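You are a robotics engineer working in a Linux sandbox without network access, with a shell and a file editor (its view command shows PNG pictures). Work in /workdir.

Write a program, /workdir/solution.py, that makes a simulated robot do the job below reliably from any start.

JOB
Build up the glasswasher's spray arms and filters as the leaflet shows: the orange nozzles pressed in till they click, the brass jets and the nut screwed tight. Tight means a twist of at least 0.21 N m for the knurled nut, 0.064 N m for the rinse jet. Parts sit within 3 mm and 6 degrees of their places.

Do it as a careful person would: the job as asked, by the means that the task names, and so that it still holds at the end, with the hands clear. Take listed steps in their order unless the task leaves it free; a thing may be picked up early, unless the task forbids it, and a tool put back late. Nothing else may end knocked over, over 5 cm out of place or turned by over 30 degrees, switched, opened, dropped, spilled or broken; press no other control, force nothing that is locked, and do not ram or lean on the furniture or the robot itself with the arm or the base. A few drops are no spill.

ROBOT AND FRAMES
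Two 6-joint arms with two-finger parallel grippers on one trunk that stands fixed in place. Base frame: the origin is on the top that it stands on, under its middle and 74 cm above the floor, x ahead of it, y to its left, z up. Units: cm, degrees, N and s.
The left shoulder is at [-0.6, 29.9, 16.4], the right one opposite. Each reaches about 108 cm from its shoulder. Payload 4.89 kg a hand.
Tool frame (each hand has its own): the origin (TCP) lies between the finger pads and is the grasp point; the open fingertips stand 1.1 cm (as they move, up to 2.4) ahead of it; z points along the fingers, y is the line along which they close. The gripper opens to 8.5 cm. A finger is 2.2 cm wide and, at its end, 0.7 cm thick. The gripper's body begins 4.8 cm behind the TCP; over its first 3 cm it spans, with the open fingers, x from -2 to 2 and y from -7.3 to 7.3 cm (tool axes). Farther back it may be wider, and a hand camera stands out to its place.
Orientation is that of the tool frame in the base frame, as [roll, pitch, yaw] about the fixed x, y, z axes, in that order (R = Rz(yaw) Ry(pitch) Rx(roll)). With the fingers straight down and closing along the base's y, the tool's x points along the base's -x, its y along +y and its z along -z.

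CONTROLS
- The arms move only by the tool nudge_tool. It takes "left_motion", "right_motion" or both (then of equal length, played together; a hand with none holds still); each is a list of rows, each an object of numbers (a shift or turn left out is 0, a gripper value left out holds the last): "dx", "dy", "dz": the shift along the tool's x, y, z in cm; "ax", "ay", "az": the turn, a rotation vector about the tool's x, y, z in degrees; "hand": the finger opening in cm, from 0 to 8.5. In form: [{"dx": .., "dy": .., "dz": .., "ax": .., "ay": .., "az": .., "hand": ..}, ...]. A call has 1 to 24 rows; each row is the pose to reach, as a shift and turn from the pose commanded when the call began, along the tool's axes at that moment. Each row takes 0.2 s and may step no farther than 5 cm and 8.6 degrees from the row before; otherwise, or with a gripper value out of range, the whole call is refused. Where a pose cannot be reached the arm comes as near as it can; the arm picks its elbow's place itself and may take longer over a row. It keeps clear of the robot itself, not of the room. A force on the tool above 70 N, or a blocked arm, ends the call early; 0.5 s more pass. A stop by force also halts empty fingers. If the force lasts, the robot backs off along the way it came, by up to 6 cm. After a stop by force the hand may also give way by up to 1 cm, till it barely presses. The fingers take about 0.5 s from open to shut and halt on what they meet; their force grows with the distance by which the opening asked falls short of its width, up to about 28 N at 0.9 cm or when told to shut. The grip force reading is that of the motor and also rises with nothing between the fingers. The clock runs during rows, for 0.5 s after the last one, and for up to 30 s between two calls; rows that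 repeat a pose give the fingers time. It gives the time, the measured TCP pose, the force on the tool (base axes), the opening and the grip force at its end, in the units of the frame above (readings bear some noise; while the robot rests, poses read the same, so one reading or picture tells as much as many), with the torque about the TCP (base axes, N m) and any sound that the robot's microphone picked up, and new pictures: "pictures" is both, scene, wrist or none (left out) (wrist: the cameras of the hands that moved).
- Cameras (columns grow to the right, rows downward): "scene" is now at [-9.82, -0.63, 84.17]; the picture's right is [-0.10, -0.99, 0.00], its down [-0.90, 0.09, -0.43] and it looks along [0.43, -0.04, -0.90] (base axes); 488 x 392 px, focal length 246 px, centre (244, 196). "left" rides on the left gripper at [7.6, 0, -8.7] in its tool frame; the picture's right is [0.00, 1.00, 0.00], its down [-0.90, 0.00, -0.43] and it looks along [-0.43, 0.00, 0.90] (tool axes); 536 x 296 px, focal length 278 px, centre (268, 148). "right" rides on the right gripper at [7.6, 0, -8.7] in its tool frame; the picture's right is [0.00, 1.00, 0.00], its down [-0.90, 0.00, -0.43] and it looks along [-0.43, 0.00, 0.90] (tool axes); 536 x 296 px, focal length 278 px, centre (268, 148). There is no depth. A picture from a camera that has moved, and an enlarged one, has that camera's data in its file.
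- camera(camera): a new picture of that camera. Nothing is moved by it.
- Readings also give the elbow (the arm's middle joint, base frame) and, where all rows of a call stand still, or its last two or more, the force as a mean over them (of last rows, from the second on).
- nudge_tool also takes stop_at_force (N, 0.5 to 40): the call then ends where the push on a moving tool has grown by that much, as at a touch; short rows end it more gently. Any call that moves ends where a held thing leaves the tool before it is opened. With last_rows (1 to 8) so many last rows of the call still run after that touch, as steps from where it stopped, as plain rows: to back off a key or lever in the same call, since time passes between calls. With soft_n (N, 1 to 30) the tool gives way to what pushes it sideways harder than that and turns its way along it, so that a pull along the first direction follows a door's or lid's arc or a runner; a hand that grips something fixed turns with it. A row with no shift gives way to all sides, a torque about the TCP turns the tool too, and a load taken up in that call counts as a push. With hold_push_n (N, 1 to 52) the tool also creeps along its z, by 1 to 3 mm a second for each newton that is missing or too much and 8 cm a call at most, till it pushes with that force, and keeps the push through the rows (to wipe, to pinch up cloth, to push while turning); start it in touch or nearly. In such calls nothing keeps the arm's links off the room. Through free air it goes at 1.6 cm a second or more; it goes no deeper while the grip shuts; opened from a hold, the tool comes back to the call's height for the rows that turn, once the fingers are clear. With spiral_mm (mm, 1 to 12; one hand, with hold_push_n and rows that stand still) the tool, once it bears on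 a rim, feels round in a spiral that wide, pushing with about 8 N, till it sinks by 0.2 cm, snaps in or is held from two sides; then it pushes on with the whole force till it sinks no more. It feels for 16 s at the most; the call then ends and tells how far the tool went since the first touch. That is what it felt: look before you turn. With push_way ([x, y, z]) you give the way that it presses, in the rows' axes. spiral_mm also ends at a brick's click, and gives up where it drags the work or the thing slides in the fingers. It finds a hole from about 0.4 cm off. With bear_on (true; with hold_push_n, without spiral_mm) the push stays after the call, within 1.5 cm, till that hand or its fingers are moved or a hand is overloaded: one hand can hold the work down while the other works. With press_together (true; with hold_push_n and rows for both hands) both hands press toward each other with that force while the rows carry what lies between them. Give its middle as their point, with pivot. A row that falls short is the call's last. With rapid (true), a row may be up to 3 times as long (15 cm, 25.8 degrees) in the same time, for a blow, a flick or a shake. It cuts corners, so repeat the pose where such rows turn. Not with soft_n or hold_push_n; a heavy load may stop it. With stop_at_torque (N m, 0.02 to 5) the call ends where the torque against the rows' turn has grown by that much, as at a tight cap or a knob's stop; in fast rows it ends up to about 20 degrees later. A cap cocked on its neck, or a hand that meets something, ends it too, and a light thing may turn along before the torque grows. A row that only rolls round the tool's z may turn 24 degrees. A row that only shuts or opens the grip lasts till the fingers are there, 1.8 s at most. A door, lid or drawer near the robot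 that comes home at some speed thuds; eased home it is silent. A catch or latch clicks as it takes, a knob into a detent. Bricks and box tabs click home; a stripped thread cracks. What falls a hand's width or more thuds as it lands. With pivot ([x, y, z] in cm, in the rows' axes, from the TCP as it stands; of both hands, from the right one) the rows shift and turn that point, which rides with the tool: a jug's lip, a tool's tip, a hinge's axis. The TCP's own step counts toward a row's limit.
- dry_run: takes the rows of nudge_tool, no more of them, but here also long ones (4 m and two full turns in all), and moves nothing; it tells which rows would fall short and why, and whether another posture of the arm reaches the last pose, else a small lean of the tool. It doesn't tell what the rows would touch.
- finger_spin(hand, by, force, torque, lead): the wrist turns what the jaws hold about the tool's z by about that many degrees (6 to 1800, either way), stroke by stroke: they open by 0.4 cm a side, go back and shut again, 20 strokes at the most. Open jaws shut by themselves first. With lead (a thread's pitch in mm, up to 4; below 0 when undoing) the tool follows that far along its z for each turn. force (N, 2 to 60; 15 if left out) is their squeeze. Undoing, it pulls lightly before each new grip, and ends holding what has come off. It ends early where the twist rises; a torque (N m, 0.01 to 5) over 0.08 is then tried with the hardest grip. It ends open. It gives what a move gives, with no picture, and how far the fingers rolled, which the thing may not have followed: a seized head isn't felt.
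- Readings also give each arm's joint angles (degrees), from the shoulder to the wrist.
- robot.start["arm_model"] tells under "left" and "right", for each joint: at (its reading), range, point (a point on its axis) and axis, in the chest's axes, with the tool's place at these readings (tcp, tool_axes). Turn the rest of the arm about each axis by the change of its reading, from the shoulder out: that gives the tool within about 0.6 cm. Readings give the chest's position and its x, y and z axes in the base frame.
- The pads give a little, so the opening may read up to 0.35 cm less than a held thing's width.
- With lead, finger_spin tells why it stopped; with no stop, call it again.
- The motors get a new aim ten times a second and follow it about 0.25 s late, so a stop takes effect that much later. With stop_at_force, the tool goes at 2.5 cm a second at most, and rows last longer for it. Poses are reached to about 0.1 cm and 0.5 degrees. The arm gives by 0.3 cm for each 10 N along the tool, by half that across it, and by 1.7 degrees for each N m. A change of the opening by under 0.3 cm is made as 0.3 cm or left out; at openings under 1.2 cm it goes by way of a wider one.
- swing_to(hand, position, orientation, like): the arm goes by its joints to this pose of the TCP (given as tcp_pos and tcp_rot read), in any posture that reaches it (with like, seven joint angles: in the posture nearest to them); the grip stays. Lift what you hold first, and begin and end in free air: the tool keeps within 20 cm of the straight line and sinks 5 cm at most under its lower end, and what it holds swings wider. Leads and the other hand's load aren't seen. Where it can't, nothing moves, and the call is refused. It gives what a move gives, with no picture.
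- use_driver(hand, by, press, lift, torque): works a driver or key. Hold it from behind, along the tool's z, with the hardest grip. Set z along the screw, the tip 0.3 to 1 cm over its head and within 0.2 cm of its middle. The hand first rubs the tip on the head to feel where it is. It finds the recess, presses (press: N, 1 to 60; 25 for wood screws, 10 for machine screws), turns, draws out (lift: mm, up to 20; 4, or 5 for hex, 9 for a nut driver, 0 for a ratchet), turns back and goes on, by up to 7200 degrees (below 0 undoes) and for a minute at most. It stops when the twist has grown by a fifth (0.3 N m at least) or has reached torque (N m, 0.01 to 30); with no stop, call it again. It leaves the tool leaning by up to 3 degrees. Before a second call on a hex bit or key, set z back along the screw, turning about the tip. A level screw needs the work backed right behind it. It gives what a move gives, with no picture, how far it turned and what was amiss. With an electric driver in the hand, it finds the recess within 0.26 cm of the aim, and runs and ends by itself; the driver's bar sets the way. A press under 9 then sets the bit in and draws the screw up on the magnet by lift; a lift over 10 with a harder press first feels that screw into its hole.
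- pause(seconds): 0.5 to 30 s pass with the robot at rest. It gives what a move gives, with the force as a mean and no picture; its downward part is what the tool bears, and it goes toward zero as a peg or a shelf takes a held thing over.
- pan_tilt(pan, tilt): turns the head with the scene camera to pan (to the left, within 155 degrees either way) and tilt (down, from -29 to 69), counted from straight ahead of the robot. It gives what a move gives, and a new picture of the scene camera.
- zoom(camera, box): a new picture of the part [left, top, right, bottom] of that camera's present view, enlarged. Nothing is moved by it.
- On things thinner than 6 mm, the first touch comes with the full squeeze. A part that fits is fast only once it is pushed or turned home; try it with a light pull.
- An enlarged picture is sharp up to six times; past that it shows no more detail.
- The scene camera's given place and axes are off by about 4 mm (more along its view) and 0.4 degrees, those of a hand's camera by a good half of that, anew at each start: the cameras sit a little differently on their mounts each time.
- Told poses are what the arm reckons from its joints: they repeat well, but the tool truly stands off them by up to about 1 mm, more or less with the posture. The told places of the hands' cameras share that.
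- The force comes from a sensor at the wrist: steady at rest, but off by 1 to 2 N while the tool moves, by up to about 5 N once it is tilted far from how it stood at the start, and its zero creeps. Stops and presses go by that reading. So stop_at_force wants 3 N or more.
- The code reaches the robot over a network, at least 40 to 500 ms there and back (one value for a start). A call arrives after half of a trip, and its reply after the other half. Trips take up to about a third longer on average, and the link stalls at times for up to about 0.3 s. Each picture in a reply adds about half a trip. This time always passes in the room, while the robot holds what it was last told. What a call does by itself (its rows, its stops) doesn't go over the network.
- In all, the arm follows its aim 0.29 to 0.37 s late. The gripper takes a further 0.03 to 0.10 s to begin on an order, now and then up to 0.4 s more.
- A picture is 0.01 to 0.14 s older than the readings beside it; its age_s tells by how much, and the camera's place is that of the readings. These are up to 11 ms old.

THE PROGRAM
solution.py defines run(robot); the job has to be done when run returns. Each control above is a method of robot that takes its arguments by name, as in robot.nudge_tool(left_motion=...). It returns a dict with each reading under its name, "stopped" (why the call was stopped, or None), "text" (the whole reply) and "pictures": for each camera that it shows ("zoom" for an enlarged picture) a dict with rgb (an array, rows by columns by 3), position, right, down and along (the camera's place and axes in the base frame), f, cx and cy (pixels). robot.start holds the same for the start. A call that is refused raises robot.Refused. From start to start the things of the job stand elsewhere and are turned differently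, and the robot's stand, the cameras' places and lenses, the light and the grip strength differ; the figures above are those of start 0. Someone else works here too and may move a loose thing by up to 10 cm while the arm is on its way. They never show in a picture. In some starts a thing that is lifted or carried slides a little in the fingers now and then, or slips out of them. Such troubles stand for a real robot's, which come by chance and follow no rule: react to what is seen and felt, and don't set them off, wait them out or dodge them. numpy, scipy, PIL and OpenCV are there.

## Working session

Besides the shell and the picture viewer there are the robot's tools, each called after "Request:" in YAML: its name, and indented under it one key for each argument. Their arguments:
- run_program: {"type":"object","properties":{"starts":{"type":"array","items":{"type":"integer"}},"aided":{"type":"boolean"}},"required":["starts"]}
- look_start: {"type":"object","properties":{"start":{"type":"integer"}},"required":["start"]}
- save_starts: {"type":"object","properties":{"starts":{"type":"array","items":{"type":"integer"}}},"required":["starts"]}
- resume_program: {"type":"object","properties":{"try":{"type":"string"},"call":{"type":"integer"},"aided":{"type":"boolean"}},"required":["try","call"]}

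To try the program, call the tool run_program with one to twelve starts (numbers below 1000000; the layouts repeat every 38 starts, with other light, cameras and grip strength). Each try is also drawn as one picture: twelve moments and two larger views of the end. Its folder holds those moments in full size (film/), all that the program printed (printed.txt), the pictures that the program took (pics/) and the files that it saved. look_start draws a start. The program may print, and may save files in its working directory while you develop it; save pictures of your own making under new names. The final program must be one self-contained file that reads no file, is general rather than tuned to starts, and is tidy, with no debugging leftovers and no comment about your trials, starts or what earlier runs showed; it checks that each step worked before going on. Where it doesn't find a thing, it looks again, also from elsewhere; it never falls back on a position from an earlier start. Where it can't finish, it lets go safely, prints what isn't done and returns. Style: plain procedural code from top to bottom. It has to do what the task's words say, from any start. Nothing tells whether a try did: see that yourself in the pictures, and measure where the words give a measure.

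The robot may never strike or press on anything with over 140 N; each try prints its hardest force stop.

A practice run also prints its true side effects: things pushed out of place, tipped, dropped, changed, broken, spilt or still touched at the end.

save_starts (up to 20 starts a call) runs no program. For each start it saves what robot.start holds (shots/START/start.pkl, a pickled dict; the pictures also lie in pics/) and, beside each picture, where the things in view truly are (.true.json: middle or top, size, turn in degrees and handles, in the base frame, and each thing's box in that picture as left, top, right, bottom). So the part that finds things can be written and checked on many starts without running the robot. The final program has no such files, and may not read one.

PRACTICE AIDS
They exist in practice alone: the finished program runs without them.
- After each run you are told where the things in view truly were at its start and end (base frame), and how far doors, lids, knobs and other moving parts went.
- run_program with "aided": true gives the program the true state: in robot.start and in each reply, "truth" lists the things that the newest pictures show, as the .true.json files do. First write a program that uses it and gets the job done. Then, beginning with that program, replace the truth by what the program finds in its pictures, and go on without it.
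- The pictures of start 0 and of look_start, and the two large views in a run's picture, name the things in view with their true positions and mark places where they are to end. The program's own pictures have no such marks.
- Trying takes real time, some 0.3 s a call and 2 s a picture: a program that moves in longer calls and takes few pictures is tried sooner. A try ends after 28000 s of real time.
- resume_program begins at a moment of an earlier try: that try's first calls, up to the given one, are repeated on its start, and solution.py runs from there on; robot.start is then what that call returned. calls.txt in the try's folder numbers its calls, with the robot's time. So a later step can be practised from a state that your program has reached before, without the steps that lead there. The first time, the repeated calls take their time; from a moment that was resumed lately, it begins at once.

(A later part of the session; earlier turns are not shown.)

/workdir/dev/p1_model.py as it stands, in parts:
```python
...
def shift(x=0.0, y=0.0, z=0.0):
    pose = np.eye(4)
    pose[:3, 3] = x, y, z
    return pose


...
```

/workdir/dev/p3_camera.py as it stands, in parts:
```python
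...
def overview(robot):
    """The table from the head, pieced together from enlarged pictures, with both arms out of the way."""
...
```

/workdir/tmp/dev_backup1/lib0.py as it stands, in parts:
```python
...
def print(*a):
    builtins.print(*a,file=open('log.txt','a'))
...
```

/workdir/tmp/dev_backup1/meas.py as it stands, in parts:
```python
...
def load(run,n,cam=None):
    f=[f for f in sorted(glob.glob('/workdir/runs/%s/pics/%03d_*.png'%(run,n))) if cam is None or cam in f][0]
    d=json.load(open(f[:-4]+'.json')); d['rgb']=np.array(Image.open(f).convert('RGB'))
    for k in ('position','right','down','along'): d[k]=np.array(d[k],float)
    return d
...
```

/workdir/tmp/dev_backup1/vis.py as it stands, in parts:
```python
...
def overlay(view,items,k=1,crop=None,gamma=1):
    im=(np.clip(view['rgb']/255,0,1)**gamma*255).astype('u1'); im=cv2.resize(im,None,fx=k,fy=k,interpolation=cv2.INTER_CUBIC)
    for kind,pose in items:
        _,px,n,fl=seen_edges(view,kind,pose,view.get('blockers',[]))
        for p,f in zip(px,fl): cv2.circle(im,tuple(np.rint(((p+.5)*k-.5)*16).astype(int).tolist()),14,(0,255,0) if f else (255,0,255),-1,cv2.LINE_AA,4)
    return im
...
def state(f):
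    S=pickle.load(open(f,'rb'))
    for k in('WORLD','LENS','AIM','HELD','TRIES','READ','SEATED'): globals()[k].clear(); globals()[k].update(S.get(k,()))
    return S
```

```bash
cd /workdir; cat runs/028_start0/log.txt | sed 's/, /,/g; s/\([^0-9]\)0\./\1./g' | cut -c1-250
```

```text
[596] 0 (0,0) dhold [-.05,.07,-.19] arm -.3 miss [.0,.02] .88:-.5 .78:-.1 .65:.1 .53:.7 .37:2.5 .31:2.9 .17:2.7 .09:4.5 -.04:7.3 F [-.4,-1.7] up False []
[641] 0 (.08,0) dhold [.03,-.0,-.02] arm -.2 miss [.01,.0] .92:.5 .78:.3 .67:.3 .50:1.4 .36:3.1 .32:3.5 .17:3.3 .07:5.3 -.05:7.3 F [-.0,-1.4] up False []
[683] 0 (-.08,0) dhold [-.04,-.05,.21] arm -.0 miss [-.01,.02] .87:.3 .78:.1 .64:-.2 .53:.4 .37:2.1 .28:2.7 .14:2.9 -.00:5.1 -.02:5.5 F [.3,-.0] up False []
[727] 0 (.16,0) dhold [.02,.05,-.08] arm .0 miss [-.0,.01] .92:.2 .75:.0 .60:.6 .50:1.0 .37:2.3 .29:3.2 .17:3.2 .03:5.5 -.04:6.1 F [-1.4,-.5] up False []
[768] 0 (0,-.16) dhold [-.0,-.03,1.1] arm -.1 miss [-.01,-.0] .92:.2 .81:.5 .68:-.1 .57:2.5 .43:3.0 .29:3.3 .20:5.2 .05:4.8 -.03:5.6 F [-.6,3.6] up True []
[807] 0 (.24,0) dhold [-.02,.04,-.1] arm .0 miss [.01,.02] .83:.3 .71:.0 .62:2.8 .59:3.9 .51:7.7 .49:8.5 .43:13.1 F [-1.7,-.3] up False []
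[841] 0 (0,.24) dhold [-.04,-.01,-.01] arm -.1 miss [.02,.01] .92:.3 .71:.1 .63:3.2 .60:4.2 .53:6.9 .49:10.0 F [-.3,1.6] up False []
[884] 0 (-.24,0) dhold [.01,.01,-.12] arm -.1 miss [.0,-.01] .89:.2 .72:.1 .63:2.2 .55:4.8 .49:7.4 .28:4.8 .12:4.5 .06:5.5 -.07:7.8 F [1.6,-1.1] up True []
[932] 90 (0,0) dhold [.05,-.0,.3] arm -1.3 miss [.01,.0] .86:-.1 .73:-.2 .61:2.2 .49:.9 .35:2.9 .27:4.6 .11:4.2 .06:5.4 -.04:7.6 F [-1.1,-1.1] up False []
[976] 90 (.08,0) dhold [.03,-.05,.49] arm -1.1 miss [-.01,-.01] .86:-.2 .76:-.4 .59:-.3 .48:.5 .32:2.5 .27:2.8 .10:4.3 .01:5.4 -.09:7.7 F [-1.0,.8] up False []
[1020] 90 (-.08,0) dhold [-.03,.03,2.55] arm -.8 miss [-.01,.01] .88:-.6 .71:-.6 .62:.2 .49:.5 .35:2.6 .25:2.8 .12:3.2 .06:4.6 -.08:6.9 F [2.4,-.2] up True []
[1065] 90 (.16,0) dhold [.02,-.03,-1.53] arm -.7 miss [-.0,.01] .86:-.1 .76:-.0 .57:.1 .42:.6 .32:2.7 .23:4.5 .18:5.9 .06:8.2 -.00:10.4 F [-2.2,1.0] up False []
[1101] 90 (0,-.16) dhold [-.08,.07,3.87] arm -.5 miss [.01,-.0] .83:-.1 .73:-.1 .61:3.0 .58:3.6 .52:6.9 .47:10.2 F [-1.6,1.1] up False []
[1135] 90 (.24,0) dhold [-.05,.01,.4] arm -.7 miss [.0,-.01] .90:-.2 .70:-.2 .62:3.0 .57:5.8 .53:8.4 .49:10.2 F [1.3,-.4] up False []
[1170] 90 (0,.24) dhold [.03,-.0,-.11] arm -.5 miss [-.02,-.01] .89:-.4 .72:-.4 .60:1.7 .57:2.7 .52:5.7 .47:8.0 .43:10.0 F [-.2,.4] up False []
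[1214] 90 (-.24,0) dhold [.0,-.04,.04] arm -.6 miss [-.0,.0] .83:-.3 .73:-.2 .58:.5 .44:1.9 .31:2.9 .22:4.2 .08:4.5 .01:5.2 -.10:7.0 F [2.8,1.1] up True []
```

```bash
cd /workdir; sed -n '/^\[564\]/,/^\[801\]/p' runs/023_start7/log.txt | cut -c1-200; grep -h "refit plate" runs/023*/log.txt | awk -F'[][]' '{split($4,a,","); d=sqrt(a[1]^2+a[2]^2); if (d>0.12) print}' | head -20;  grep -h "refit plate" runs/023*/log.txt | wc -l; ls runs/023_start7/*.pkl | wc -l
```

```text
[564] in place? wash nozzle 1 [0.05, -0.02, 0.01, -0.2, 0.34, 0.0] 0.97
[564] == CHECKPOINT 237 wash nozzle 1
[568]    send left 10 None {} |  ['left hand out of reach, approached as far as the arm can: row 9 (row 9: the arm would meet the other arm; short by 0.7 cm and 0.0 degrees)']
[571] located wash nozzle 2 [11.93, -31.78, 0.8] 90.0 0.92
[571] PLAN wash nozzle 2 left [19.5, -37.5, 2.09] lean 0.0 slant 30.0 60.0 spare 1.2 cost 4.6
[577] again [-0.0, -0.01, -0.05, 0.15, 0.03, -0.0] 0.92
[587]    send left 23 None {} |  ["left hand out of reach, approached as far as the arm can: row 3 (row 3: the arm would meet the robot's body; short by 0.3 cm and 4.0 degrees)"]
[587] SETBACK wash nozzle 2 the left arm fell short
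[600] set down 0.01
[611] survey plate [-0.03, 0.1, -0.0, -0.0, 0.0, 0.45] 0.87
[611] survey {'spacer sleeve': [38.3, -44.9, 1.1, 0.89], 'rinse arm': [30.4, 24.0, 2.2, 0.89], 'thrust washer': [56.8, -40.9, 0.5, 0.97], 'knurled nut': [44.2, 1.4, 2.5, 0.89], 'wash nozzle 2': [29.1,
[631] located wash nozzle 2 [28.92, -35.71, 1.99] 90.0 0.93
[631] PLAN wash nozzle 2 right [27.0, -36.0, 2.09] lean 0.0 slant 40.0 50.0 spare 1.2 cost 4.74
[637] again [-0.0, -0.07, 0.1, 0.25, -0.04, -0.0] 0.95
[653] hold [0.05, -0.04, -0.2, -0.5, 1.57, 0.0] 0.89
[661] set down 0.02
[681] located wash nozzle 2 [27.02, -35.91, 2.34] 0.0 0.92
[681] PLAN wash nozzle 2 left final lean 0.0 slant 0.0 0.0 spare 1.2 cost 1.47
[687] again [0.02, 0.01, 0.0, -0.08, 0.1, 0.0] 0.93
[700] hold [0.03, -0.0, -0.02, 0.33, 0.55, 0.0] 0.8
[700] refit plate [-0.066, -0.498, -0.0] [-0.0, -0.0, 0.35] 0.66
[700] refit wash arm [0.047, 0.515, -0.005] [-0.04, -0.01, -0.1] 0.93
[700] refit wash arm [-0.001, 0.009, 0.002] [0.0, -0.0, 0.0] 0.94
[710]   at [-0.005, -0.015, 0.569] [-0.5, -0.8, 0.5]
[715]   at [0.035, -0.005, 0.309] [-0.8, -0.5, 1.7]
[718]    send left 2 None {} |  ['heard: snap']
[718]   pressed 0.6 [-0.02, -0.02, -0.4] [0.4, 0.2, 5.3] 1
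[724] in place? wash nozzle 2 [0.48, -0.03, -0.01, 0.33, 0.14, -0.0] 0.98
[724] SETBACK wash nozzle 2 the wash nozzle is not seen in its place
[733] survey plate [0.01, 0.59, -0.0, -0.0, 0.0, 0.11] 0.85
[733] survey {'spacer sleeve': [38.3, -44.9, 1.1, 0.9], 'rinse arm': [30.4, 24.0, 2.2, 0.88], 'thrust washer': [56.8, -40.9, 0.5, 0.98], 'knurled nut': [15.2, -21.5, 1.3, 0.88], 'wash nozzle 2': [35.5
[756] located wash nozzle 2 [32.93, -0.72, 5.39] 90.0 0.0
[766] located wash nozzle 2 [33.3, 0.48, 9.54] 0.26 0.95
[775] located wash nozzle 2 [33.29, 0.45, 9.52] 0.27 0.95
[781] again [-0.07, -0.02, 0.0, 0.06, 0.01, 0.0] 0.98
[799]   pressed 1.2 [0.02, 0.0, -0.15] [-2.7, 3.7, 26.5] 0
[801]   press home True True -0.12
[339] refit plate [-0.046, -0.123, -0.0] [-0.0, 0.0, -0.04] 0.81
[1308] refit plate [0.069, 0.103, 0.0] [0.0, -0.0, 0.04] 0.82
[246] refit plate [0.121, 0.056, -0.0] [0.0, 0.0, -0.13] 0.88
[700] refit plate [-0.066, -0.498, -0.0] [-0.0, -0.0, 0.35] 0.66
[1084] refit plate [0.08, 0.131, 0.0] [0.0, 0.0, -0.03] 0.88
61
22
```

```bash
cd /workdir; sed -n '/^\[1373\]/,$p' runs/023_start16/log.txt | grep -v "survey plate\|SETBACK" | cut -c1-130; ls runs/023_start16/loc*; sed -n '/^\[1501\]/,/^\[2056\]/p' runs/023_start7/log.txt | grep -v "survey plate\|SETBACK"| sed "s/'spacer.*'knurled nut'/nut/" | cut -c1-130;  sed -n '/^\[1642\]/,/^\[2300\]/p' runs/023_start0/log.txt | grep -v "survey plate"| sed "s/'spacer.*'knurled nut'/nut/" | cut -c1-130 | head -24
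```

```text
[1373] in place? thrust washer [0.01, -0.06, -0.01, -0.26, 0.32, -0.0] 0.9
[1373] == CHECKPOINT 639 thrust washer
[1386] located knurled nut [13.99, -25.81, 0.95] 0.0 0.86
[1386] PLAN knurled nut left final lean 0.0 slant 0.0 0.0 spare 1.2 cost 0.71
[1394] again [0.01, 0.0, 0.0, -0.03, 0.01, -0.01] 0.86
[1395]    send left 3 None {} |  ['left hand out of reach, approached as far as the arm can: row 1 (row 1: the arm would meet the 
[1396]    send left 16 None {'stop_at_force': 5} |  ['left hand out of reach, approached as far as the arm can: row 2 (row 2: the 
[1406] survey {'knurled nut': [47.4, 3.5, 1.6, 0.74], 'rinse jet 1': [12.4, -9.8, 0.9, 0.83], 'rinse jet 2': [15.0, 1.6, 1.0, 0.97
[1420] located knurled nut [48.65, 3.01, 0.34] 42.51 0.39
[1429] survey {'knurled nut': [47.4, -1.2, 1.6, 0.73], 'rinse jet 1': [15.0, 1.6, 1.0, 0.96], 'rinse jet 2': [14.1, -19.8, 1.0, 0.
[1442] located knurled nut [46.97, -2.46, 2.2] 112.02 0.3
[1452] survey {'knurled nut': [32.5, 3.4, 6.1, 0.74], 'rinse jet 1': [15.0, 1.6, 1.0, 0.97], 'rinse jet 2': [14.1, -19.8, 1.0, 0.9
[1464] located knurled nut [32.35, 4.54, 5.62] 100.0 0.29
[1473] survey {'knurled nut': [31.4, -1.2, 6.1, 0.72], 'rinse jet 1': [15.0, 1.6, 1.0, 0.96], 'rinse jet 2': [14.1, -19.8, 1.0, 0.
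[1486] located knurled nut [31.8, -0.34, 6.14] 90.0 0.38
[1494] survey {'knurled nut': [33.9, -1.2, 6.1, 0.68], 'rinse jet 1': [14.1, -19.8, 1.0, 0.96], 'rinse jet 2': [15.0, 1.7, 1.0, 0.
[1510] located knurled nut [34.19, -0.48, 5.98] 163.43 0.0
[1518] survey {'knurled nut': None, 'rinse jet 1': [15.0, 1.6, 1.0, 0.96], 'rinse jet 2': [14.1, -19.8, 1.0, 0.93], 'rinse jet 3':
[1550] located knurled nut [17.25, -2.87, 1.77] 112.95 0.18
[1558] survey {'knurled nut': [33.9, -1.2, 6.1, 0.71], 'rinse jet 1': [14.1, -19.8, 1.0, 0.97], 'rinse jet 2': [12.3, -7.8, 1.0, 0
[1578] located knurled nut [34.05, 0.05, 6.17] 98.71 0.0
[1586] survey {'knurled nut': None, 'rinse jet 1': [15.0, 1.7, 1.0, 0.97], 'rinse jet 2': [14.1, -19.8, 1.0, 0.97], 'rinse jet 3':
[1606] located knurled nut [18.65, -6.84, 2.92] 99.29 0.28
[1615] survey {'knurled nut': None, 'rinse jet 1': [14.1, -19.8, 1.0, 0.97], 'rinse jet 2': [15.0, 1.7, 1.0, 0.97], 'rinse jet 3':
[1642] located knurled nut [11.42, -7.62, 1.12] 90.91 0.32
runs/023_start16/loc_1419.pkl
runs/023_start16/loc_1442.pkl
runs/023_start16/loc_1464.pkl
runs/023_start16/loc_1485.pkl
runs/023_start16/loc_1510.pkl
runs/023_start16/loc_1549.pkl
runs/023_start16/loc_1578.pkl
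runs/023_start16/loc_1605.pkl
runs/023_start16/loc_1642.pkl
[1501] in place? wash nozzle 6 [0.07, -0.29, 0.01, 0.4, -0.01, -0.0] 0.43
[1510] survey {nut: [44.2, 1.7, 2.4, 0.91], 'wash nozzle 6': [35.6, 7.3, 5.8, 0.7], 'rinse jet 1': [10.3, -24.1, 1.0, 0.98], 'rins
[1528] located wash nozzle 6 [33.66, 6.26, 5.79] 7.42 0.0
[1536] located wash nozzle 6 [33.94, 5.75, 5.74] 0.0 0.0
[1554] located wash nozzle 6 [35.14, 7.14, 5.05] 11.16 0.25
[1563] survey {nut: [15.2, -21.5, 1.3, 0.86], 'wash nozzle 6': None, 'rinse jet 1': [29.9, 16.5, 2.1, 0.97], 'rinse jet 2': [10.3,
[1704] located wash nozzle 6 [36.19, -0.3, 5.39] 90.0 0.17
[1713] survey {nut: [44.2, 1.7, 2.4, 0.91], 'wash nozzle 6': None, 'rinse jet 1': [29.9, 16.5, 2.1, 0.96], 'rinse jet 2': [10.9, -
[1868] located wash nozzle 6 [33.09, 7.55, 6.46] 8.27 0.17
[1878] survey {nut: [44.2, 2.4, 2.4, 0.89], 'wash nozzle 6': None, 'rinse jet 1': [10.3, -24.1, 1.0, 0.97], 'rinse jet 2': [10.9, 
[1900] located wash nozzle 6 [33.33, 5.85, 5.39] 90.0 0.0
[1914] located wash nozzle 6 [34.66, 6.15, 5.39] 90.0 0.0
[2056] located wash nozzle 6 [37.5, 0.26, 5.39] 90.0 0.14
[1642] in place? wash nozzle 6 [-0.28, -0.2, -0.01, 0.12, -0.13, -0.0] 0.31
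[1642] SETBACK wash nozzle 6 the wash nozzle is not seen in its place
[1651] survey {nut: [35.2, -36.7, 1.1, 0.76], 'wash nozzle 6': [26.8, 11.0, 5.4, 0.84], 'rinse jet 1': [22.3, -23.5, 2.1, 0.92], '
[1675] located wash nozzle 6 [31.56, 12.85, 5.4] 90.0 0.0
[1688] located wash nozzle 6 [30.73, 13.46, 10.45] 17.0 0.25
[1704] located wash nozzle 6 [26.11, 10.75, 4.87] 101.58 0.47
[1704] SETBACK wash nozzle 6 the wash nozzle is not where it was
[1714] survey {nut: [35.2, -36.6, 1.1, 0.76], 'wash nozzle 6': [26.8, 11.0, 5.4, 0.73], 'rinse jet 1': [10.6, -14.3, 1.0, 0.94], '
[1744] located wash nozzle 6 [25.12, 10.46, 5.4] 90.0 0.57
[1744] SETBACK wash nozzle 6 there is no room to grip the wash nozzle
[1754] survey {nut: [35.2, -36.6, 1.1, 0.77], 'wash nozzle 6': [26.8, 11.0, 5.4, 0.73], 'rinse jet 1': [10.6, -14.3, 1.0, 0.92], '
[1782] located wash nozzle 6 [26.45, 10.88, 6.91] 7.75 0.43
[1782] SETBACK wash nozzle 6 the wash nozzle is not where it was
[1792] survey {nut: [35.2, -36.6, 1.1, 0.77], 'wash nozzle 6': None, 'rinse jet 1': [10.6, -14.3, 1.0, 0.92], 'rinse jet 2': [22.3
[1973] located wash nozzle 6 [25.63, 10.43, 5.4] 90.0 0.42
[1973] SETBACK wash nozzle 6 the wash nozzle is not where it was
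[1983] survey {nut: [35.2, -36.6, 1.1, 0.73], 'wash nozzle 6': None, 'rinse jet 1': [22.3, -23.5, 2.1, 0.92], 'rinse jet 2': [25.2
[2273] located wash nozzle 6 [51.11, 6.9, -0.29] 69.42 0.31
[2273] SETBACK wash nozzle 6 the wash nozzle is not where it was
[2282] survey {nut: [35.2, -36.6, 1.1, 0.76], 'wash nozzle 6': None, 'rinse jet 1': [10.6, -14.3, 1.0, 0.93], 'rinse jet 2': [22.3
[2719] SETBACK wash nozzle 6 the wash nozzle is nowhere to be seen
[2729] survey {nut: [35.2, -36.6, 1.1, 0.75], 'wash nozzle 6': None, 'rinse jet 1': [22.2, -23.5, 2.1, 0.92], 'rinse jet 2': [10.6
[3013] located wash nozzle 6 [49.72, 7.18, 0.52] 104.24 0.24
[3013] SETBACK wash nozzle 6 the wash nozzle is not where it was
```

```bash
cd /workdir; cat >> dev/vis.py <<'E'
class Replay:
    """serves saved scene pictures of a run, starting at the nth whole scene picture"""
    def __init__(s,run,nth):
        fs=sorted(glob.glob('runs/%s/pics/*.png'%run),key=lambda f:int(f.split('/')[-1].split('_')[0])); i=[k for k,f in enumerate(fs) if f.endswith('_scene.png') and not f.split('/')[-1].startswith('000')][nth]; s.fs=fs[i:]
    def nxt(s):
        f=s.fs.pop(0); j=json.load(open(f[:-4]+'.json')); j['rgb']=np.array(Image.open(f).convert('RGB')); return j
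    def pan_tilt(s,**k): return dict(pictures=dict(scene=s.nxt()))
    def zoom(s,**k): return dict(pictures=dict(zoom=s.nxt()))
def mosaic(run,nth):
    global park; p=park; park=lambda *a:None; v=overview(Replay(run,nth)); park=p; return v
E
sed -i "s/'READ','SEATED'): globals/'READ','SEATED','DONE'): globals/" dev/vis.py
cat > tmp/c.py <<'E'
exec(open('/workdir/dev/vis.py').read())
state(sorted(glob.glob('runs/023_start7/state_*'),key=lambda f:int(f.split('_')[-1][:-4]))[-1])
v=mosaic('023_start7',3); print(v['rgb'].shape)
im=overlay(v,[('knurled nut',shift(44.2,1.7,1.45))],gamma=.7)
Image.fromarray(im).resize((int(im.shape[1]*.8),int(im.shape[0]*.8))).save('tmp/m.png')
E
python3 tmp/c.py
```

```text
(630, 1344, 3)
```

View /workdir/tmp/m.png

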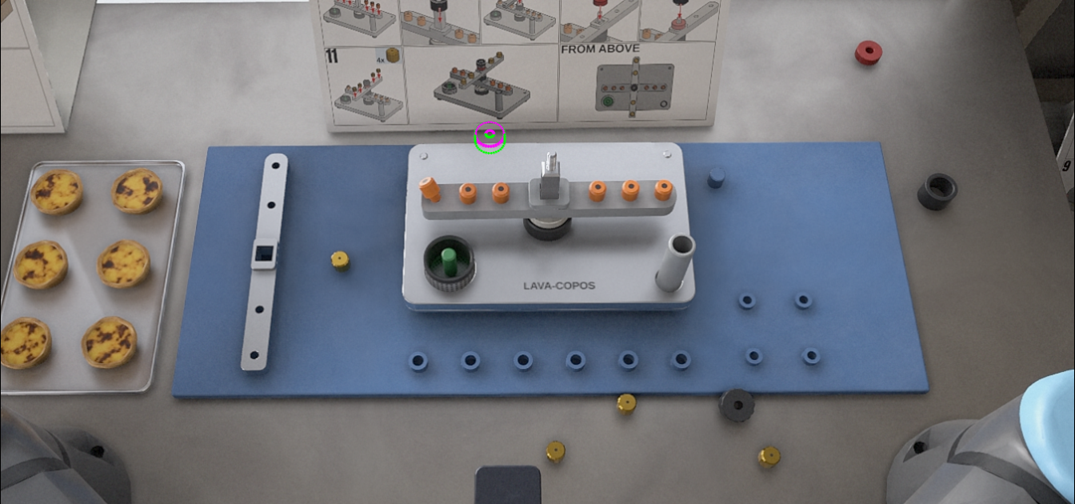

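```bash
cd /workdir; ls; ls dev; wc -l dev/*.py; cat dev/mk.sh; cat dev/p1_model.py
```

```text
__pycache__
dev
pics
runs
shots
solution.py
start0
tmp
build.sh
dbg.py
dims.py
last.py
lib0.py
meas.py
mk.sh
mont.py
ortho.py
p1_model.py
p2_motion.py
p3_camera.py
p4_vision.py
p5_find.py
p6_plan.py
p7_job.py
t1.py
t2.py
t3.py
t4.py
t5.py
t6.py
t7.py
t8.py
t9.py
vis.py
    40 dev/dbg.py
    44 dev/dims.py
     9 dev/last.py
    88 dev/lib0.py
    15 dev/meas.py
    17 dev/mont.py
    19 dev/ortho.py
   338 dev/p1_model.py
   169 dev/p2_motion.py
   109 dev/p3_camera.py
   217 dev/p4_vision.py
   263 dev/p5_find.py
   199 dev/p6_plan.py
   548 dev/p7_job.py
    17 dev/t1.py
    42 dev/t2.py
    17 dev/t3.py
    20 dev/t4.py
    19 dev/t5.py
    27 dev/t6.py
    47 dev/t7.py
    11 dev/t8.py
    21 dev/t9.py
    46 dev/vis.py
  2342 total
#!/bin/bash
# usage: mk.sh runfile [state.pkl]
cd /workdir/dev; cat p1_model.py dbg.py p2_motion.py p3_camera.py p4_vision.py p5_find.py p6_plan.py p7_job.py $1 > ../solution.py
cd ..; if [ -n "$2" ]; then echo "STATE='$(base64 -w0 $2)'" >> solution.py; fi; python3 -m py_compile solution.py
"""Build up the glasswasher's spray arms and filters as the leaflet shows.

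The head camera finds the parts and the hand cameras measure them, both by fitting
edge models. Every move is planned clear of what was found. Units: cm, degrees, N.
Poses are 4 x 4 matrices; a part's z axis points up when it is in its place.
"""
import itertools
import re

import cv2
import numpy as np
from scipy import ndimage
from scipy.optimize import linear_sum_assignment
from scipy.spatial.transform import Rotation

RANDOM = np.random.default_rng(0)
READ = {}      # the latest readings
HEARD = []     # the snaps and clicks so far
AIM = {}       # hand -> the pose last commanded
AIM_WEIGHT = dict(left=1, right=1)  # on how many readings that pose rests
ASKED = {}     # hand -> the opening last commanded
LENS = {}      # camera -> correction of its told pose
WORLD = {}     # name -> {"kind", "pose"} of all that has been found
HELD = {}      # hand -> (name, pose in the tool's frame)
SEATED = {}    # name -> pose, relative to its place, of a part that has been put there
DONE = set()   # the names of the parts that are home and fast
TRIES = {}     # name -> setbacks so far
REFUTED = []   # (kind, point) where a close look did not find that kind


# ---------------------------------------------------------------- poses

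def shift(x=0.0, y=0.0, z=0.0):
    pose = np.eye(4)
    pose[:3, 3] = x, y, z
    return pose


def turn(axis, degrees):
    i, j = {"x": (1, 2), "y": (2, 0), "z": (0, 1)}[axis]
    c, s = np.cos(np.radians(degrees)), np.sin(np.radians(degrees))
    pose = np.eye(4)
    pose[i, i], pose[i, j], pose[j, i], pose[j, j] = c, -s, s, c
    return pose


def from_twist(twist):
    """The pose of a shift and a rotation vector."""
    pose = shift(*twist[:3])
    pose[:3, :3] = Rotation.from_rotvec(twist[3:], degrees=True).as_matrix()
    return pose


def to_twist(pose):
    return np.r_[pose[:3, 3], Rotation.from_matrix(pose[:3, :3]).as_rotvec(degrees=True)]


def inverse(pose):
    result = np.eye(4)
    result[:3, :3] = pose[:3, :3].T
    result[:3, 3] = -pose[:3, 3] @ pose[:3, :3]
    return result


def carry(pose, points):
    return np.asarray(points, float) @ pose[:3, :3].T + pose[:3, 3]


def length(vectors):
    return np.linalg.norm(vectors, axis=-1)


def angle(a, b):
    return np.degrees(np.arccos(np.clip(a @ b / length(a) / length(b), -1, 1)))


def heading(vector):
    return np.degrees(np.arctan2(vector[1], vector[0]))


def downward(yaw=0.0, tilt=0.0):
    """Fingers down; a tilt above zero leans the gripper's body toward its camera's side."""
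    return turn("z", yaw) @ turn("y", 180 - tilt)


# ---------------------------------------------------------------- shapes

def box(low, high, pose=np.eye(4)):
    """A solid is (pose, half sizes, ring radius); a box has a ring radius below zero."""
    low, high = np.array(low, float), np.array(high, float)
    return pose @ shift(*(low + high) / 2), (high - low) / 2, -1.0


def tube(outer, inner, low, high, x=0.0, y=0.0, pose=np.eye(4)):
    inner = inner or -outer
    half = np.array([(outer - inner) / 2, 1e3, (high - low) / 2])
    return pose @ shift(x, y, (low + high) / 2), half, (outer + inner) / 2


def placed(solids, pose):
    return [(pose @ own, half, ring) for own, half, ring in solids]


def packed(solids):
    poses, halves, rings = (np.array(column) for column in zip(*solids))
    return np.linalg.inv(poses)[:, :3].astype("f4"), halves.astype("f4"), rings.astype("f4")


def distances(points, pack):
    """Signed distance from each point to the nearest solid."""
    inverses, halves, rings = pack
    local = inverses[:, :, :3] @ points.T.astype("f4") + inverses[:, :, 3:]
    round_ = rings >= 0
    local[round_, 0] = np.hypot(local[round_, 0], local[round_, 1]) - rings[round_, None]
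    over = np.abs(local) - halves[:, :, None]
    return (np.sqrt((np.maximum(over, 0) ** 2).sum(1)) + np.minimum(over.max(1), 0)).min(0)


def sweep(profile, x=0.0, y=0.0, core=(0.0, 0.0), pose=np.eye(4)):
    """A profile of (radius, height), led round a point or round a rectangle of half sizes core.

    It runs upward on outer walls; its two ends only give the slopes of the outermost faces.
    """
    return np.array(profile, float), np.array(core, float), pose @ shift(x, y)


def hole_profile(radius, top):
    return [(radius + 1, top), (radius, top), (radius, top - 1)]


def round_shape(profile, tubes):
    """A turned part, from its visible profile and its tubes (outer, inner, low, high)."""
    tubes = np.array(tubes, float)
    return dict(sweeps=[sweep(profile)], solids=[tube(*one) for one in tubes], tubes=tubes,
                radius=tubes[:, 0].max(), low=tubes[:, 2].min(), high=tubes[:, 3].max())


def ring_shape(outer, inner, height, c=0.05, d=0.1):
    loop = [(inner + d, 0), (outer - c, 0), (outer, c), (outer, height - c), (outer - c, height),
            (inner + d, height), (inner, height - d), (inner, d)]
    return round_shape(loop + loop[:2], [(outer, inner, 0, height)])


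def plug_shape(head, c, peg, depth, d, dot):
    profile = [(0, -depth), (peg - d, -depth), (peg, d - depth), (peg, 0), (head, 0), (head, 1.4 - c),
               (head - c, 1.4), (0, 1.4)]
    shape = round_shape(profile, [(head, 0, 0, 1.4), (peg, 0, -depth, 0)])
    shape["sweeps"].append(sweep([(0.5, 1.4), (dot, 1.4), (0, 1.4)]))
    return shape


def arm_shape(half_width, thick, hub, hub_half, corner, holes, bore):
    sweeps = [sweep([(0, 0), (1.0, 0), (1.0, thick), (0, thick)], core=(11.0, half_width - 1.0)),
              sweep([(corner, thick - 1), (corner, hub), (0, hub)], core=(hub_half - corner, half_width - corner)),
              sweep(hole_profile(0.02, hub), core=(0.78, 0.78))]
    sweeps += [sweep(hole_profile(bore, thick), x) for x in holes]
    solids = [box((-12, -half_width, 0), (12, half_width, thick)),
              box((-hub_half, -half_width, 0), (hub_half, half_width, hub))]
    return dict(sweeps=sweeps, solids=solids, radius=half_width, low=0.0, high=hub, holes=holes, thick=thick)


BOARD_TOP, PLATE_TOP, HUB_TOP, SQUARE_TOP, THREAD_TOP = 1.2, 3.4, 5.4, 13.0, 15.4
CUP_SEAT, PIPE_SEAT = (-5.2, 9.5), (-6.6, -11.5)
SOCKETS = ([(-10.7, 12.0 - 4.8 * i) for i in range(6)]
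           + [(x, y) for x in (-10.0, -4.5) for y in (-19.0, -24.5)])
TRAY = box((-15, 38, -3), (14, 70, 3))     # beside the board, with tarts on it
LEAFLET_FACE = shift(-9.65) @ turn("y", 27)

SHAPES = {
    "board": dict(
        sweeps=[sweep([(0, 0.15), (0.1, 0.15), (0.1, BOARD_TOP - 0.2), (0, BOARD_TOP - 0.2)], core=(13.9, 35.9))],
        solids=[box((-14, -36, 0), (14, 36, BOARD_TOP)), tube(0.8, 0, 0, 2.8, 9.0, -17.8)]
        + [tube(0.9, 0, 0, 2.2, x, y) for x, y in SOCKETS]),
    "leaflet": dict(
        sweeps=[sweep([(0.1, -0.3), (0.1, 0), (0, 0)], -14.85, core=(14.75, 20.9),
                      pose=LEAFLET_FACE @ turn("y", 90) @ turn("x", 180))],
        solids=[box((0, -21, -3), (9, 21, 29.7), LEAFLET_FACE), box((3, -21, -3), (10, 21, 24))]),
    "plate": dict(
        sweeps=[sweep([(1.5, 0), (1.5, PLATE_TOP - 0.05), (0, PLATE_TOP)], core=(7.5, 12.5)),
                sweep(hole_profile(2.49, PLATE_TOP - 0.02), *CUP_SEAT),
                sweep(hole_profile(1.27, PLATE_TOP - 0.02), *PIPE_SEAT),
                sweep([(3, PLATE_TOP), (2.39, PLATE_TOP), (2.39, HUB_TOP - 0.15), (2.24, HUB_TOP), (0, HUB_TOP)]),
                sweep([(1, HUB_TOP), (0.02, HUB_TOP), (0.02, SQUARE_TOP - 0.3), (-0.16, SQUARE_TOP),
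                       (-0.5, SQUARE_TOP)], core=(0.76, 0.76)),
                sweep([(0.6, SQUARE_TOP), (0.38, SQUARE_TOP), (0.38, THREAD_TOP - 0.28), (0.27, THREAD_TOP),
                       (0, THREAD_TOP)])],
        solids=[box((-9, -14, 0), (9, 14, PLATE_TOP)), tube(2.4, 0, 0, HUB_TOP),
                box((-0.75, -0.75, 0), (0.75, 0.75, SQUARE_TOP - 0.1)), tube(0.4, 0, 0, THREAD_TOP)]),
    "overflow pipe": ring_shape(1.2, 0.86, 9.0, 0.12, 0.01),
    "filter cup": round_shape([(0, 0), (2.15, 0), (2.4, 0.25), (2.4, 0.7), (2.4, 3.2), (2.4, 3.8), (2.19, 3.8),
                               (2.035, 3.65), (2.035, 1)], [(2.4, 2.035, 0, 3.8), (2.4, 0, 0, 0.3)]),
    "fine sieve": round_shape([(0, 0), (1.75, 0), (2.0, 0.25), (2.0, 0.6), (0.65, 0.6), (0.65, 4.05), (0.5, 4.2),
                               (0, 4.2)], [(2.0, 0, 0, 0.6), (0.65, 0, 0, 4.2)]),
    "bearing ring": ring_shape(2.1, 1.165, 1.0),
    "wash arm": arm_shape(1.5, 1.6, 2.4, 1.88, 0.6, (-10.7, -7.6, -4.5, 4.5, 7.6, 10.7), 0.5),
    "wash nozzle": plug_shape(0.8, 0.185, 0.5, 0.9, 0.13, 0.27),
    "spacer sleeve": ring_shape(1.645, 1.17, 2.2),
    "rinse arm": arm_shape(1.2, 1.4, 2.0, 1.7, 0.4, (-10.5, -5.8, 5.8, 10.5), 0.39),
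    "thrust washer": ring_shape(1.4, 0.44, 1.0),
    "knurled nut": round_shape([(0, 0.63), (1.56, 0.63), (1.56, 1.82), (1.48, 1.9), (0.425, 1.9), (0.425, 1)],
                               [(1.56, 0.425, 0.63, 1.9), (1.1, 0.425, 0, 0.63)]),
    "rinse jet": plug_shape(0.87, 0.12, 0.38, 0.5, 0.1, 0.14),
}


# ---------------------------------------------------------------- the robot's body

SIDE = {"left": -1, "right": 1}
OTHER = {"left": "right", "right": "left"}
JOINT_LOW = np.array([-165, -90, 8, -60, 10, -170])
JOINT_HIGH = np.array([165, 105, 161, 265, 165, 170])
PARKED = np.array([40.0, -35, 70, 35, 90, 40])
CAMERA = shift(7.6, 0, -8.7) @ turn("y", -25.5) @ turn("z", 90)
ROOM = [box((-40, -90, -9), (90, 90, 0)),                     # the table
        box((66, -90, 0), (90, 90, 120)),                     # the window
        box((18, -90, 0), (90, -59, 120)),                    # the shelf
        box((40, 48, 0), (90, 90, 30)),                       # the next job's things
        tube(5.5, 0, 0, 10), box((0, -2.7, 7), (7.7, 2.7, 10.5)),
        tube(2.0, 0, 0, 80, pose=shift(0, 0, 10) @ turn("y", -11)),
        tube(7.6, 0, 0, 23, 6, 42), tube(7.6, 0, 0, 23, 6, -42)]


def arm_frames(hand, q):
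    """Frames at the shoulder, the elbow, the first wrist joint and the tool."""
    side = SIDE[hand]
    shoulder = shift(6, -42 * side, 16.4) @ turn("z", side * q[0]) @ turn("y", q[1])
    elbow = shoulder @ shift(z=42.5) @ turn("y", q[2])
    wrist = elbow @ shift(z=39.2) @ turn("y", -q[3])
    tool = (wrist @ shift(10, 13.4 * side) @ turn("x", side * (90 - q[4])) @ turn("y", 180)
            @ turn("z", side * q[5]) @ shift(z=24.2))
    return shoulder, elbow, wrist, tool


def joints_for(hand, tool):
    """The joint angles that reach a pose with the elbow up, or None."""
    side = SIDE[hand]
    wrist = carry(tool, (0, 0, -24.2)) - (6, -42 * side, 16.4)
    radius = length(wrist[:2])
    if radius < 16:
        return None
    swing = heading(wrist) - side * np.degrees(np.arcsin(13.4 / radius))
    m = turn("z", -swing) @ tool @ turn("y", 180)
    pitch, roll, spin = np.degrees([np.arctan2(m[0, 2], m[2, 2]), np.arcsin(np.clip(-m[1, 2], -1, 1)),
                                    np.arctan2(m[1, 0], m[1, 1])])
    x, _, z = carry(turn("z", -swing), wrist) - carry(turn("y", pitch), (10, 0, 0))
    bend = (x * x + z * z - 42.5 ** 2 - 39.2 ** 2) / (2 * 42.5 * 39.2)
    if abs(bend) > 1:
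        return None
    elbow = np.degrees(np.arccos(bend))
    lift = np.degrees(np.arctan2(x, z) - np.arctan2(39.2 * np.sqrt(1 - bend ** 2), 42.5 + 39.2 * bend))
    q = np.array([side * swing, lift, elbow, lift + elbow - pitch, 90 - side * roll, -side * spin])
    return q if (q > JOINT_LOW).all() and (q < JOINT_HIGH).all() else None


def joints_now(hand):
    return np.delete(READ[hand + "_joint angles"], 2)


def tool_now(hand):
    pose = shift(*READ[hand + "_tcp_pos"])
    pose[:3, :3] = Rotation.from_euler("xyz", READ[hand + "_tcp_rot"], degrees=True).as_matrix()
    return pose


def fingertip(opening):
    """How far the fingertips stand ahead of the TCP."""
    return np.sqrt(5.75 ** 2 - (opening / 2 - 0.55) ** 2) - 3.3


def finger_solids(opening):
    tip, half = fingertip(opening), opening / 2
    finger = [box((-1.1, half, tip - 1.3), (1.1, half + 0.7, tip)),
              box((-1.3, half, tip - 6), (1.3, half + 1.5, tip - 1.3))]
    return finger + placed(finger, turn("z", 180))


def hand_balls(opening):
    """Balls (x, y, z, radius with a margin) that cover the gripper, in the tool's frame."""
    tip, half = fingertip(opening), opening / 2
    balls = [(x, half + y, tip - z, 0.04) for x in (-1.1, -0.37, 0.37, 1.1)
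             for y, z in ((0, 0), (0.7, 0), (0, 0.7), (0.7, 0.7), (1.4, 1.4), (0, 1.6), (1.4, 2.5), (0, 2.7),
                          (1.4, 3.6))]
    balls += [(0, half + 1.3, tip - 5.1, 2.0), (0, 5.0 + half / 5, -5.6, 2.2), (0, 4.8 + half / 5, -7.8, 2.2),
              (0, (half + 6) / 2, -4.3, 2.0), (0, 1.1, -6.9, 2.2), (0, 2.8, -6.9, 2.2), (0, 1.8, -9.2, 2.7),
              (-4.1, 0.6, -9.8, 2.2), (-4.1, 0.6, -11.4, 2.2)]
    balls += [(x, -y, z, r) for x, y, z, r in balls]
    balls += [(7.9, 0, -10.3, 3.0), (5, 0, -12, 2.0), (0, 0, -12, 4.4), (0, 0, -15, 4.6), (0, 0, -18.5, 5.0),
              (0, 0, -22, 5.2), (0, 0, -26, 5.4)]
    return np.array(balls)


def arm_balls(hand, q):
    """Balls over the forearm and the wrist, and the upper arm as a solid."""
    side = SIDE[hand]
    shoulder, elbow, wrist, _ = arm_frames(hand, q)
    centres = np.r_[carry(elbow, [(0, 0, z) for z in (0, 7, 14, 21, 27, 33, 39)]),
                    carry(wrist, [(0, 6.5 * side, 0), (-2, 13.4 * side, 0), (4, 13.4 * side, 0)])]
    upper = [tube(5.4, 0, 0, 42.5, 0, 13.8 * side, shoulder),
             tube(6.2, 0, 0, 21, pose=shoulder @ turn("x", -90 * side))]
    return np.c_[centres, np.full(len(centres), 5.6)], upper


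def moved_balls(pose, balls):
    return np.c_[carry(pose, balls[:, :3]), balls[:, 3]]


def part_balls(kind):
    shape = SHAPES[kind]
    if "holes" in shape:
        return np.array([(x, 0, 1.2, 1.8) for x in np.linspace(-11, 11, 12)])
    return np.array([(outer * np.cos(a), outer * np.sin(a), z, 0.0) for outer, _, low, high in shape["tubes"]
                     for a in np.arange(12) * np.pi / 6 for z in np.linspace(low, high, int(high - low) // 2 + 2)])


def obstacles(hand, without=(), idle=PARKED):
    """All that this hand and its arm must keep clear of, with the other arm at the angles idle."""
    solids = list(ROOM)
    skipped = set(without) | {name for name, _ in HELD.values()}
    for name, thing in WORLD.items():
        if name not in skipped:
            solids += placed(SHAPES[thing["kind"]]["solids"], thing["pose"])
    if "board" in WORLD:
        solids += placed([TRAY], WORLD["board"]["pose"])
    shoulder, elbow, _, tool = arm_frames(OTHER[hand], idle)
    solids += arm_balls(OTHER[hand], idle)[1] + [tube(6, 0, -6, 45, pose=elbow), tube(10, 0, -30, 2, pose=tool)]
    return packed(solids)


def clearance(hand, tool, balls, pack, q=None):
    """The least gap round the gripper's balls and its arm at a pose; below zero where it won't do."""
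    q = joints_for(hand, tool) if q is None else q
    if q is None:
        return -99.0
    arm, upper = arm_balls(hand, q)
    gripper = moved_balls(tool, balls)
    every = np.r_[gripper, arm]
    return min((distances(every[:, :3], pack) - every[:, 3]).min(),
               (distances(gripper[:, :3], packed(upper)) - gripper[:, 3]).min() - 0.5)
```

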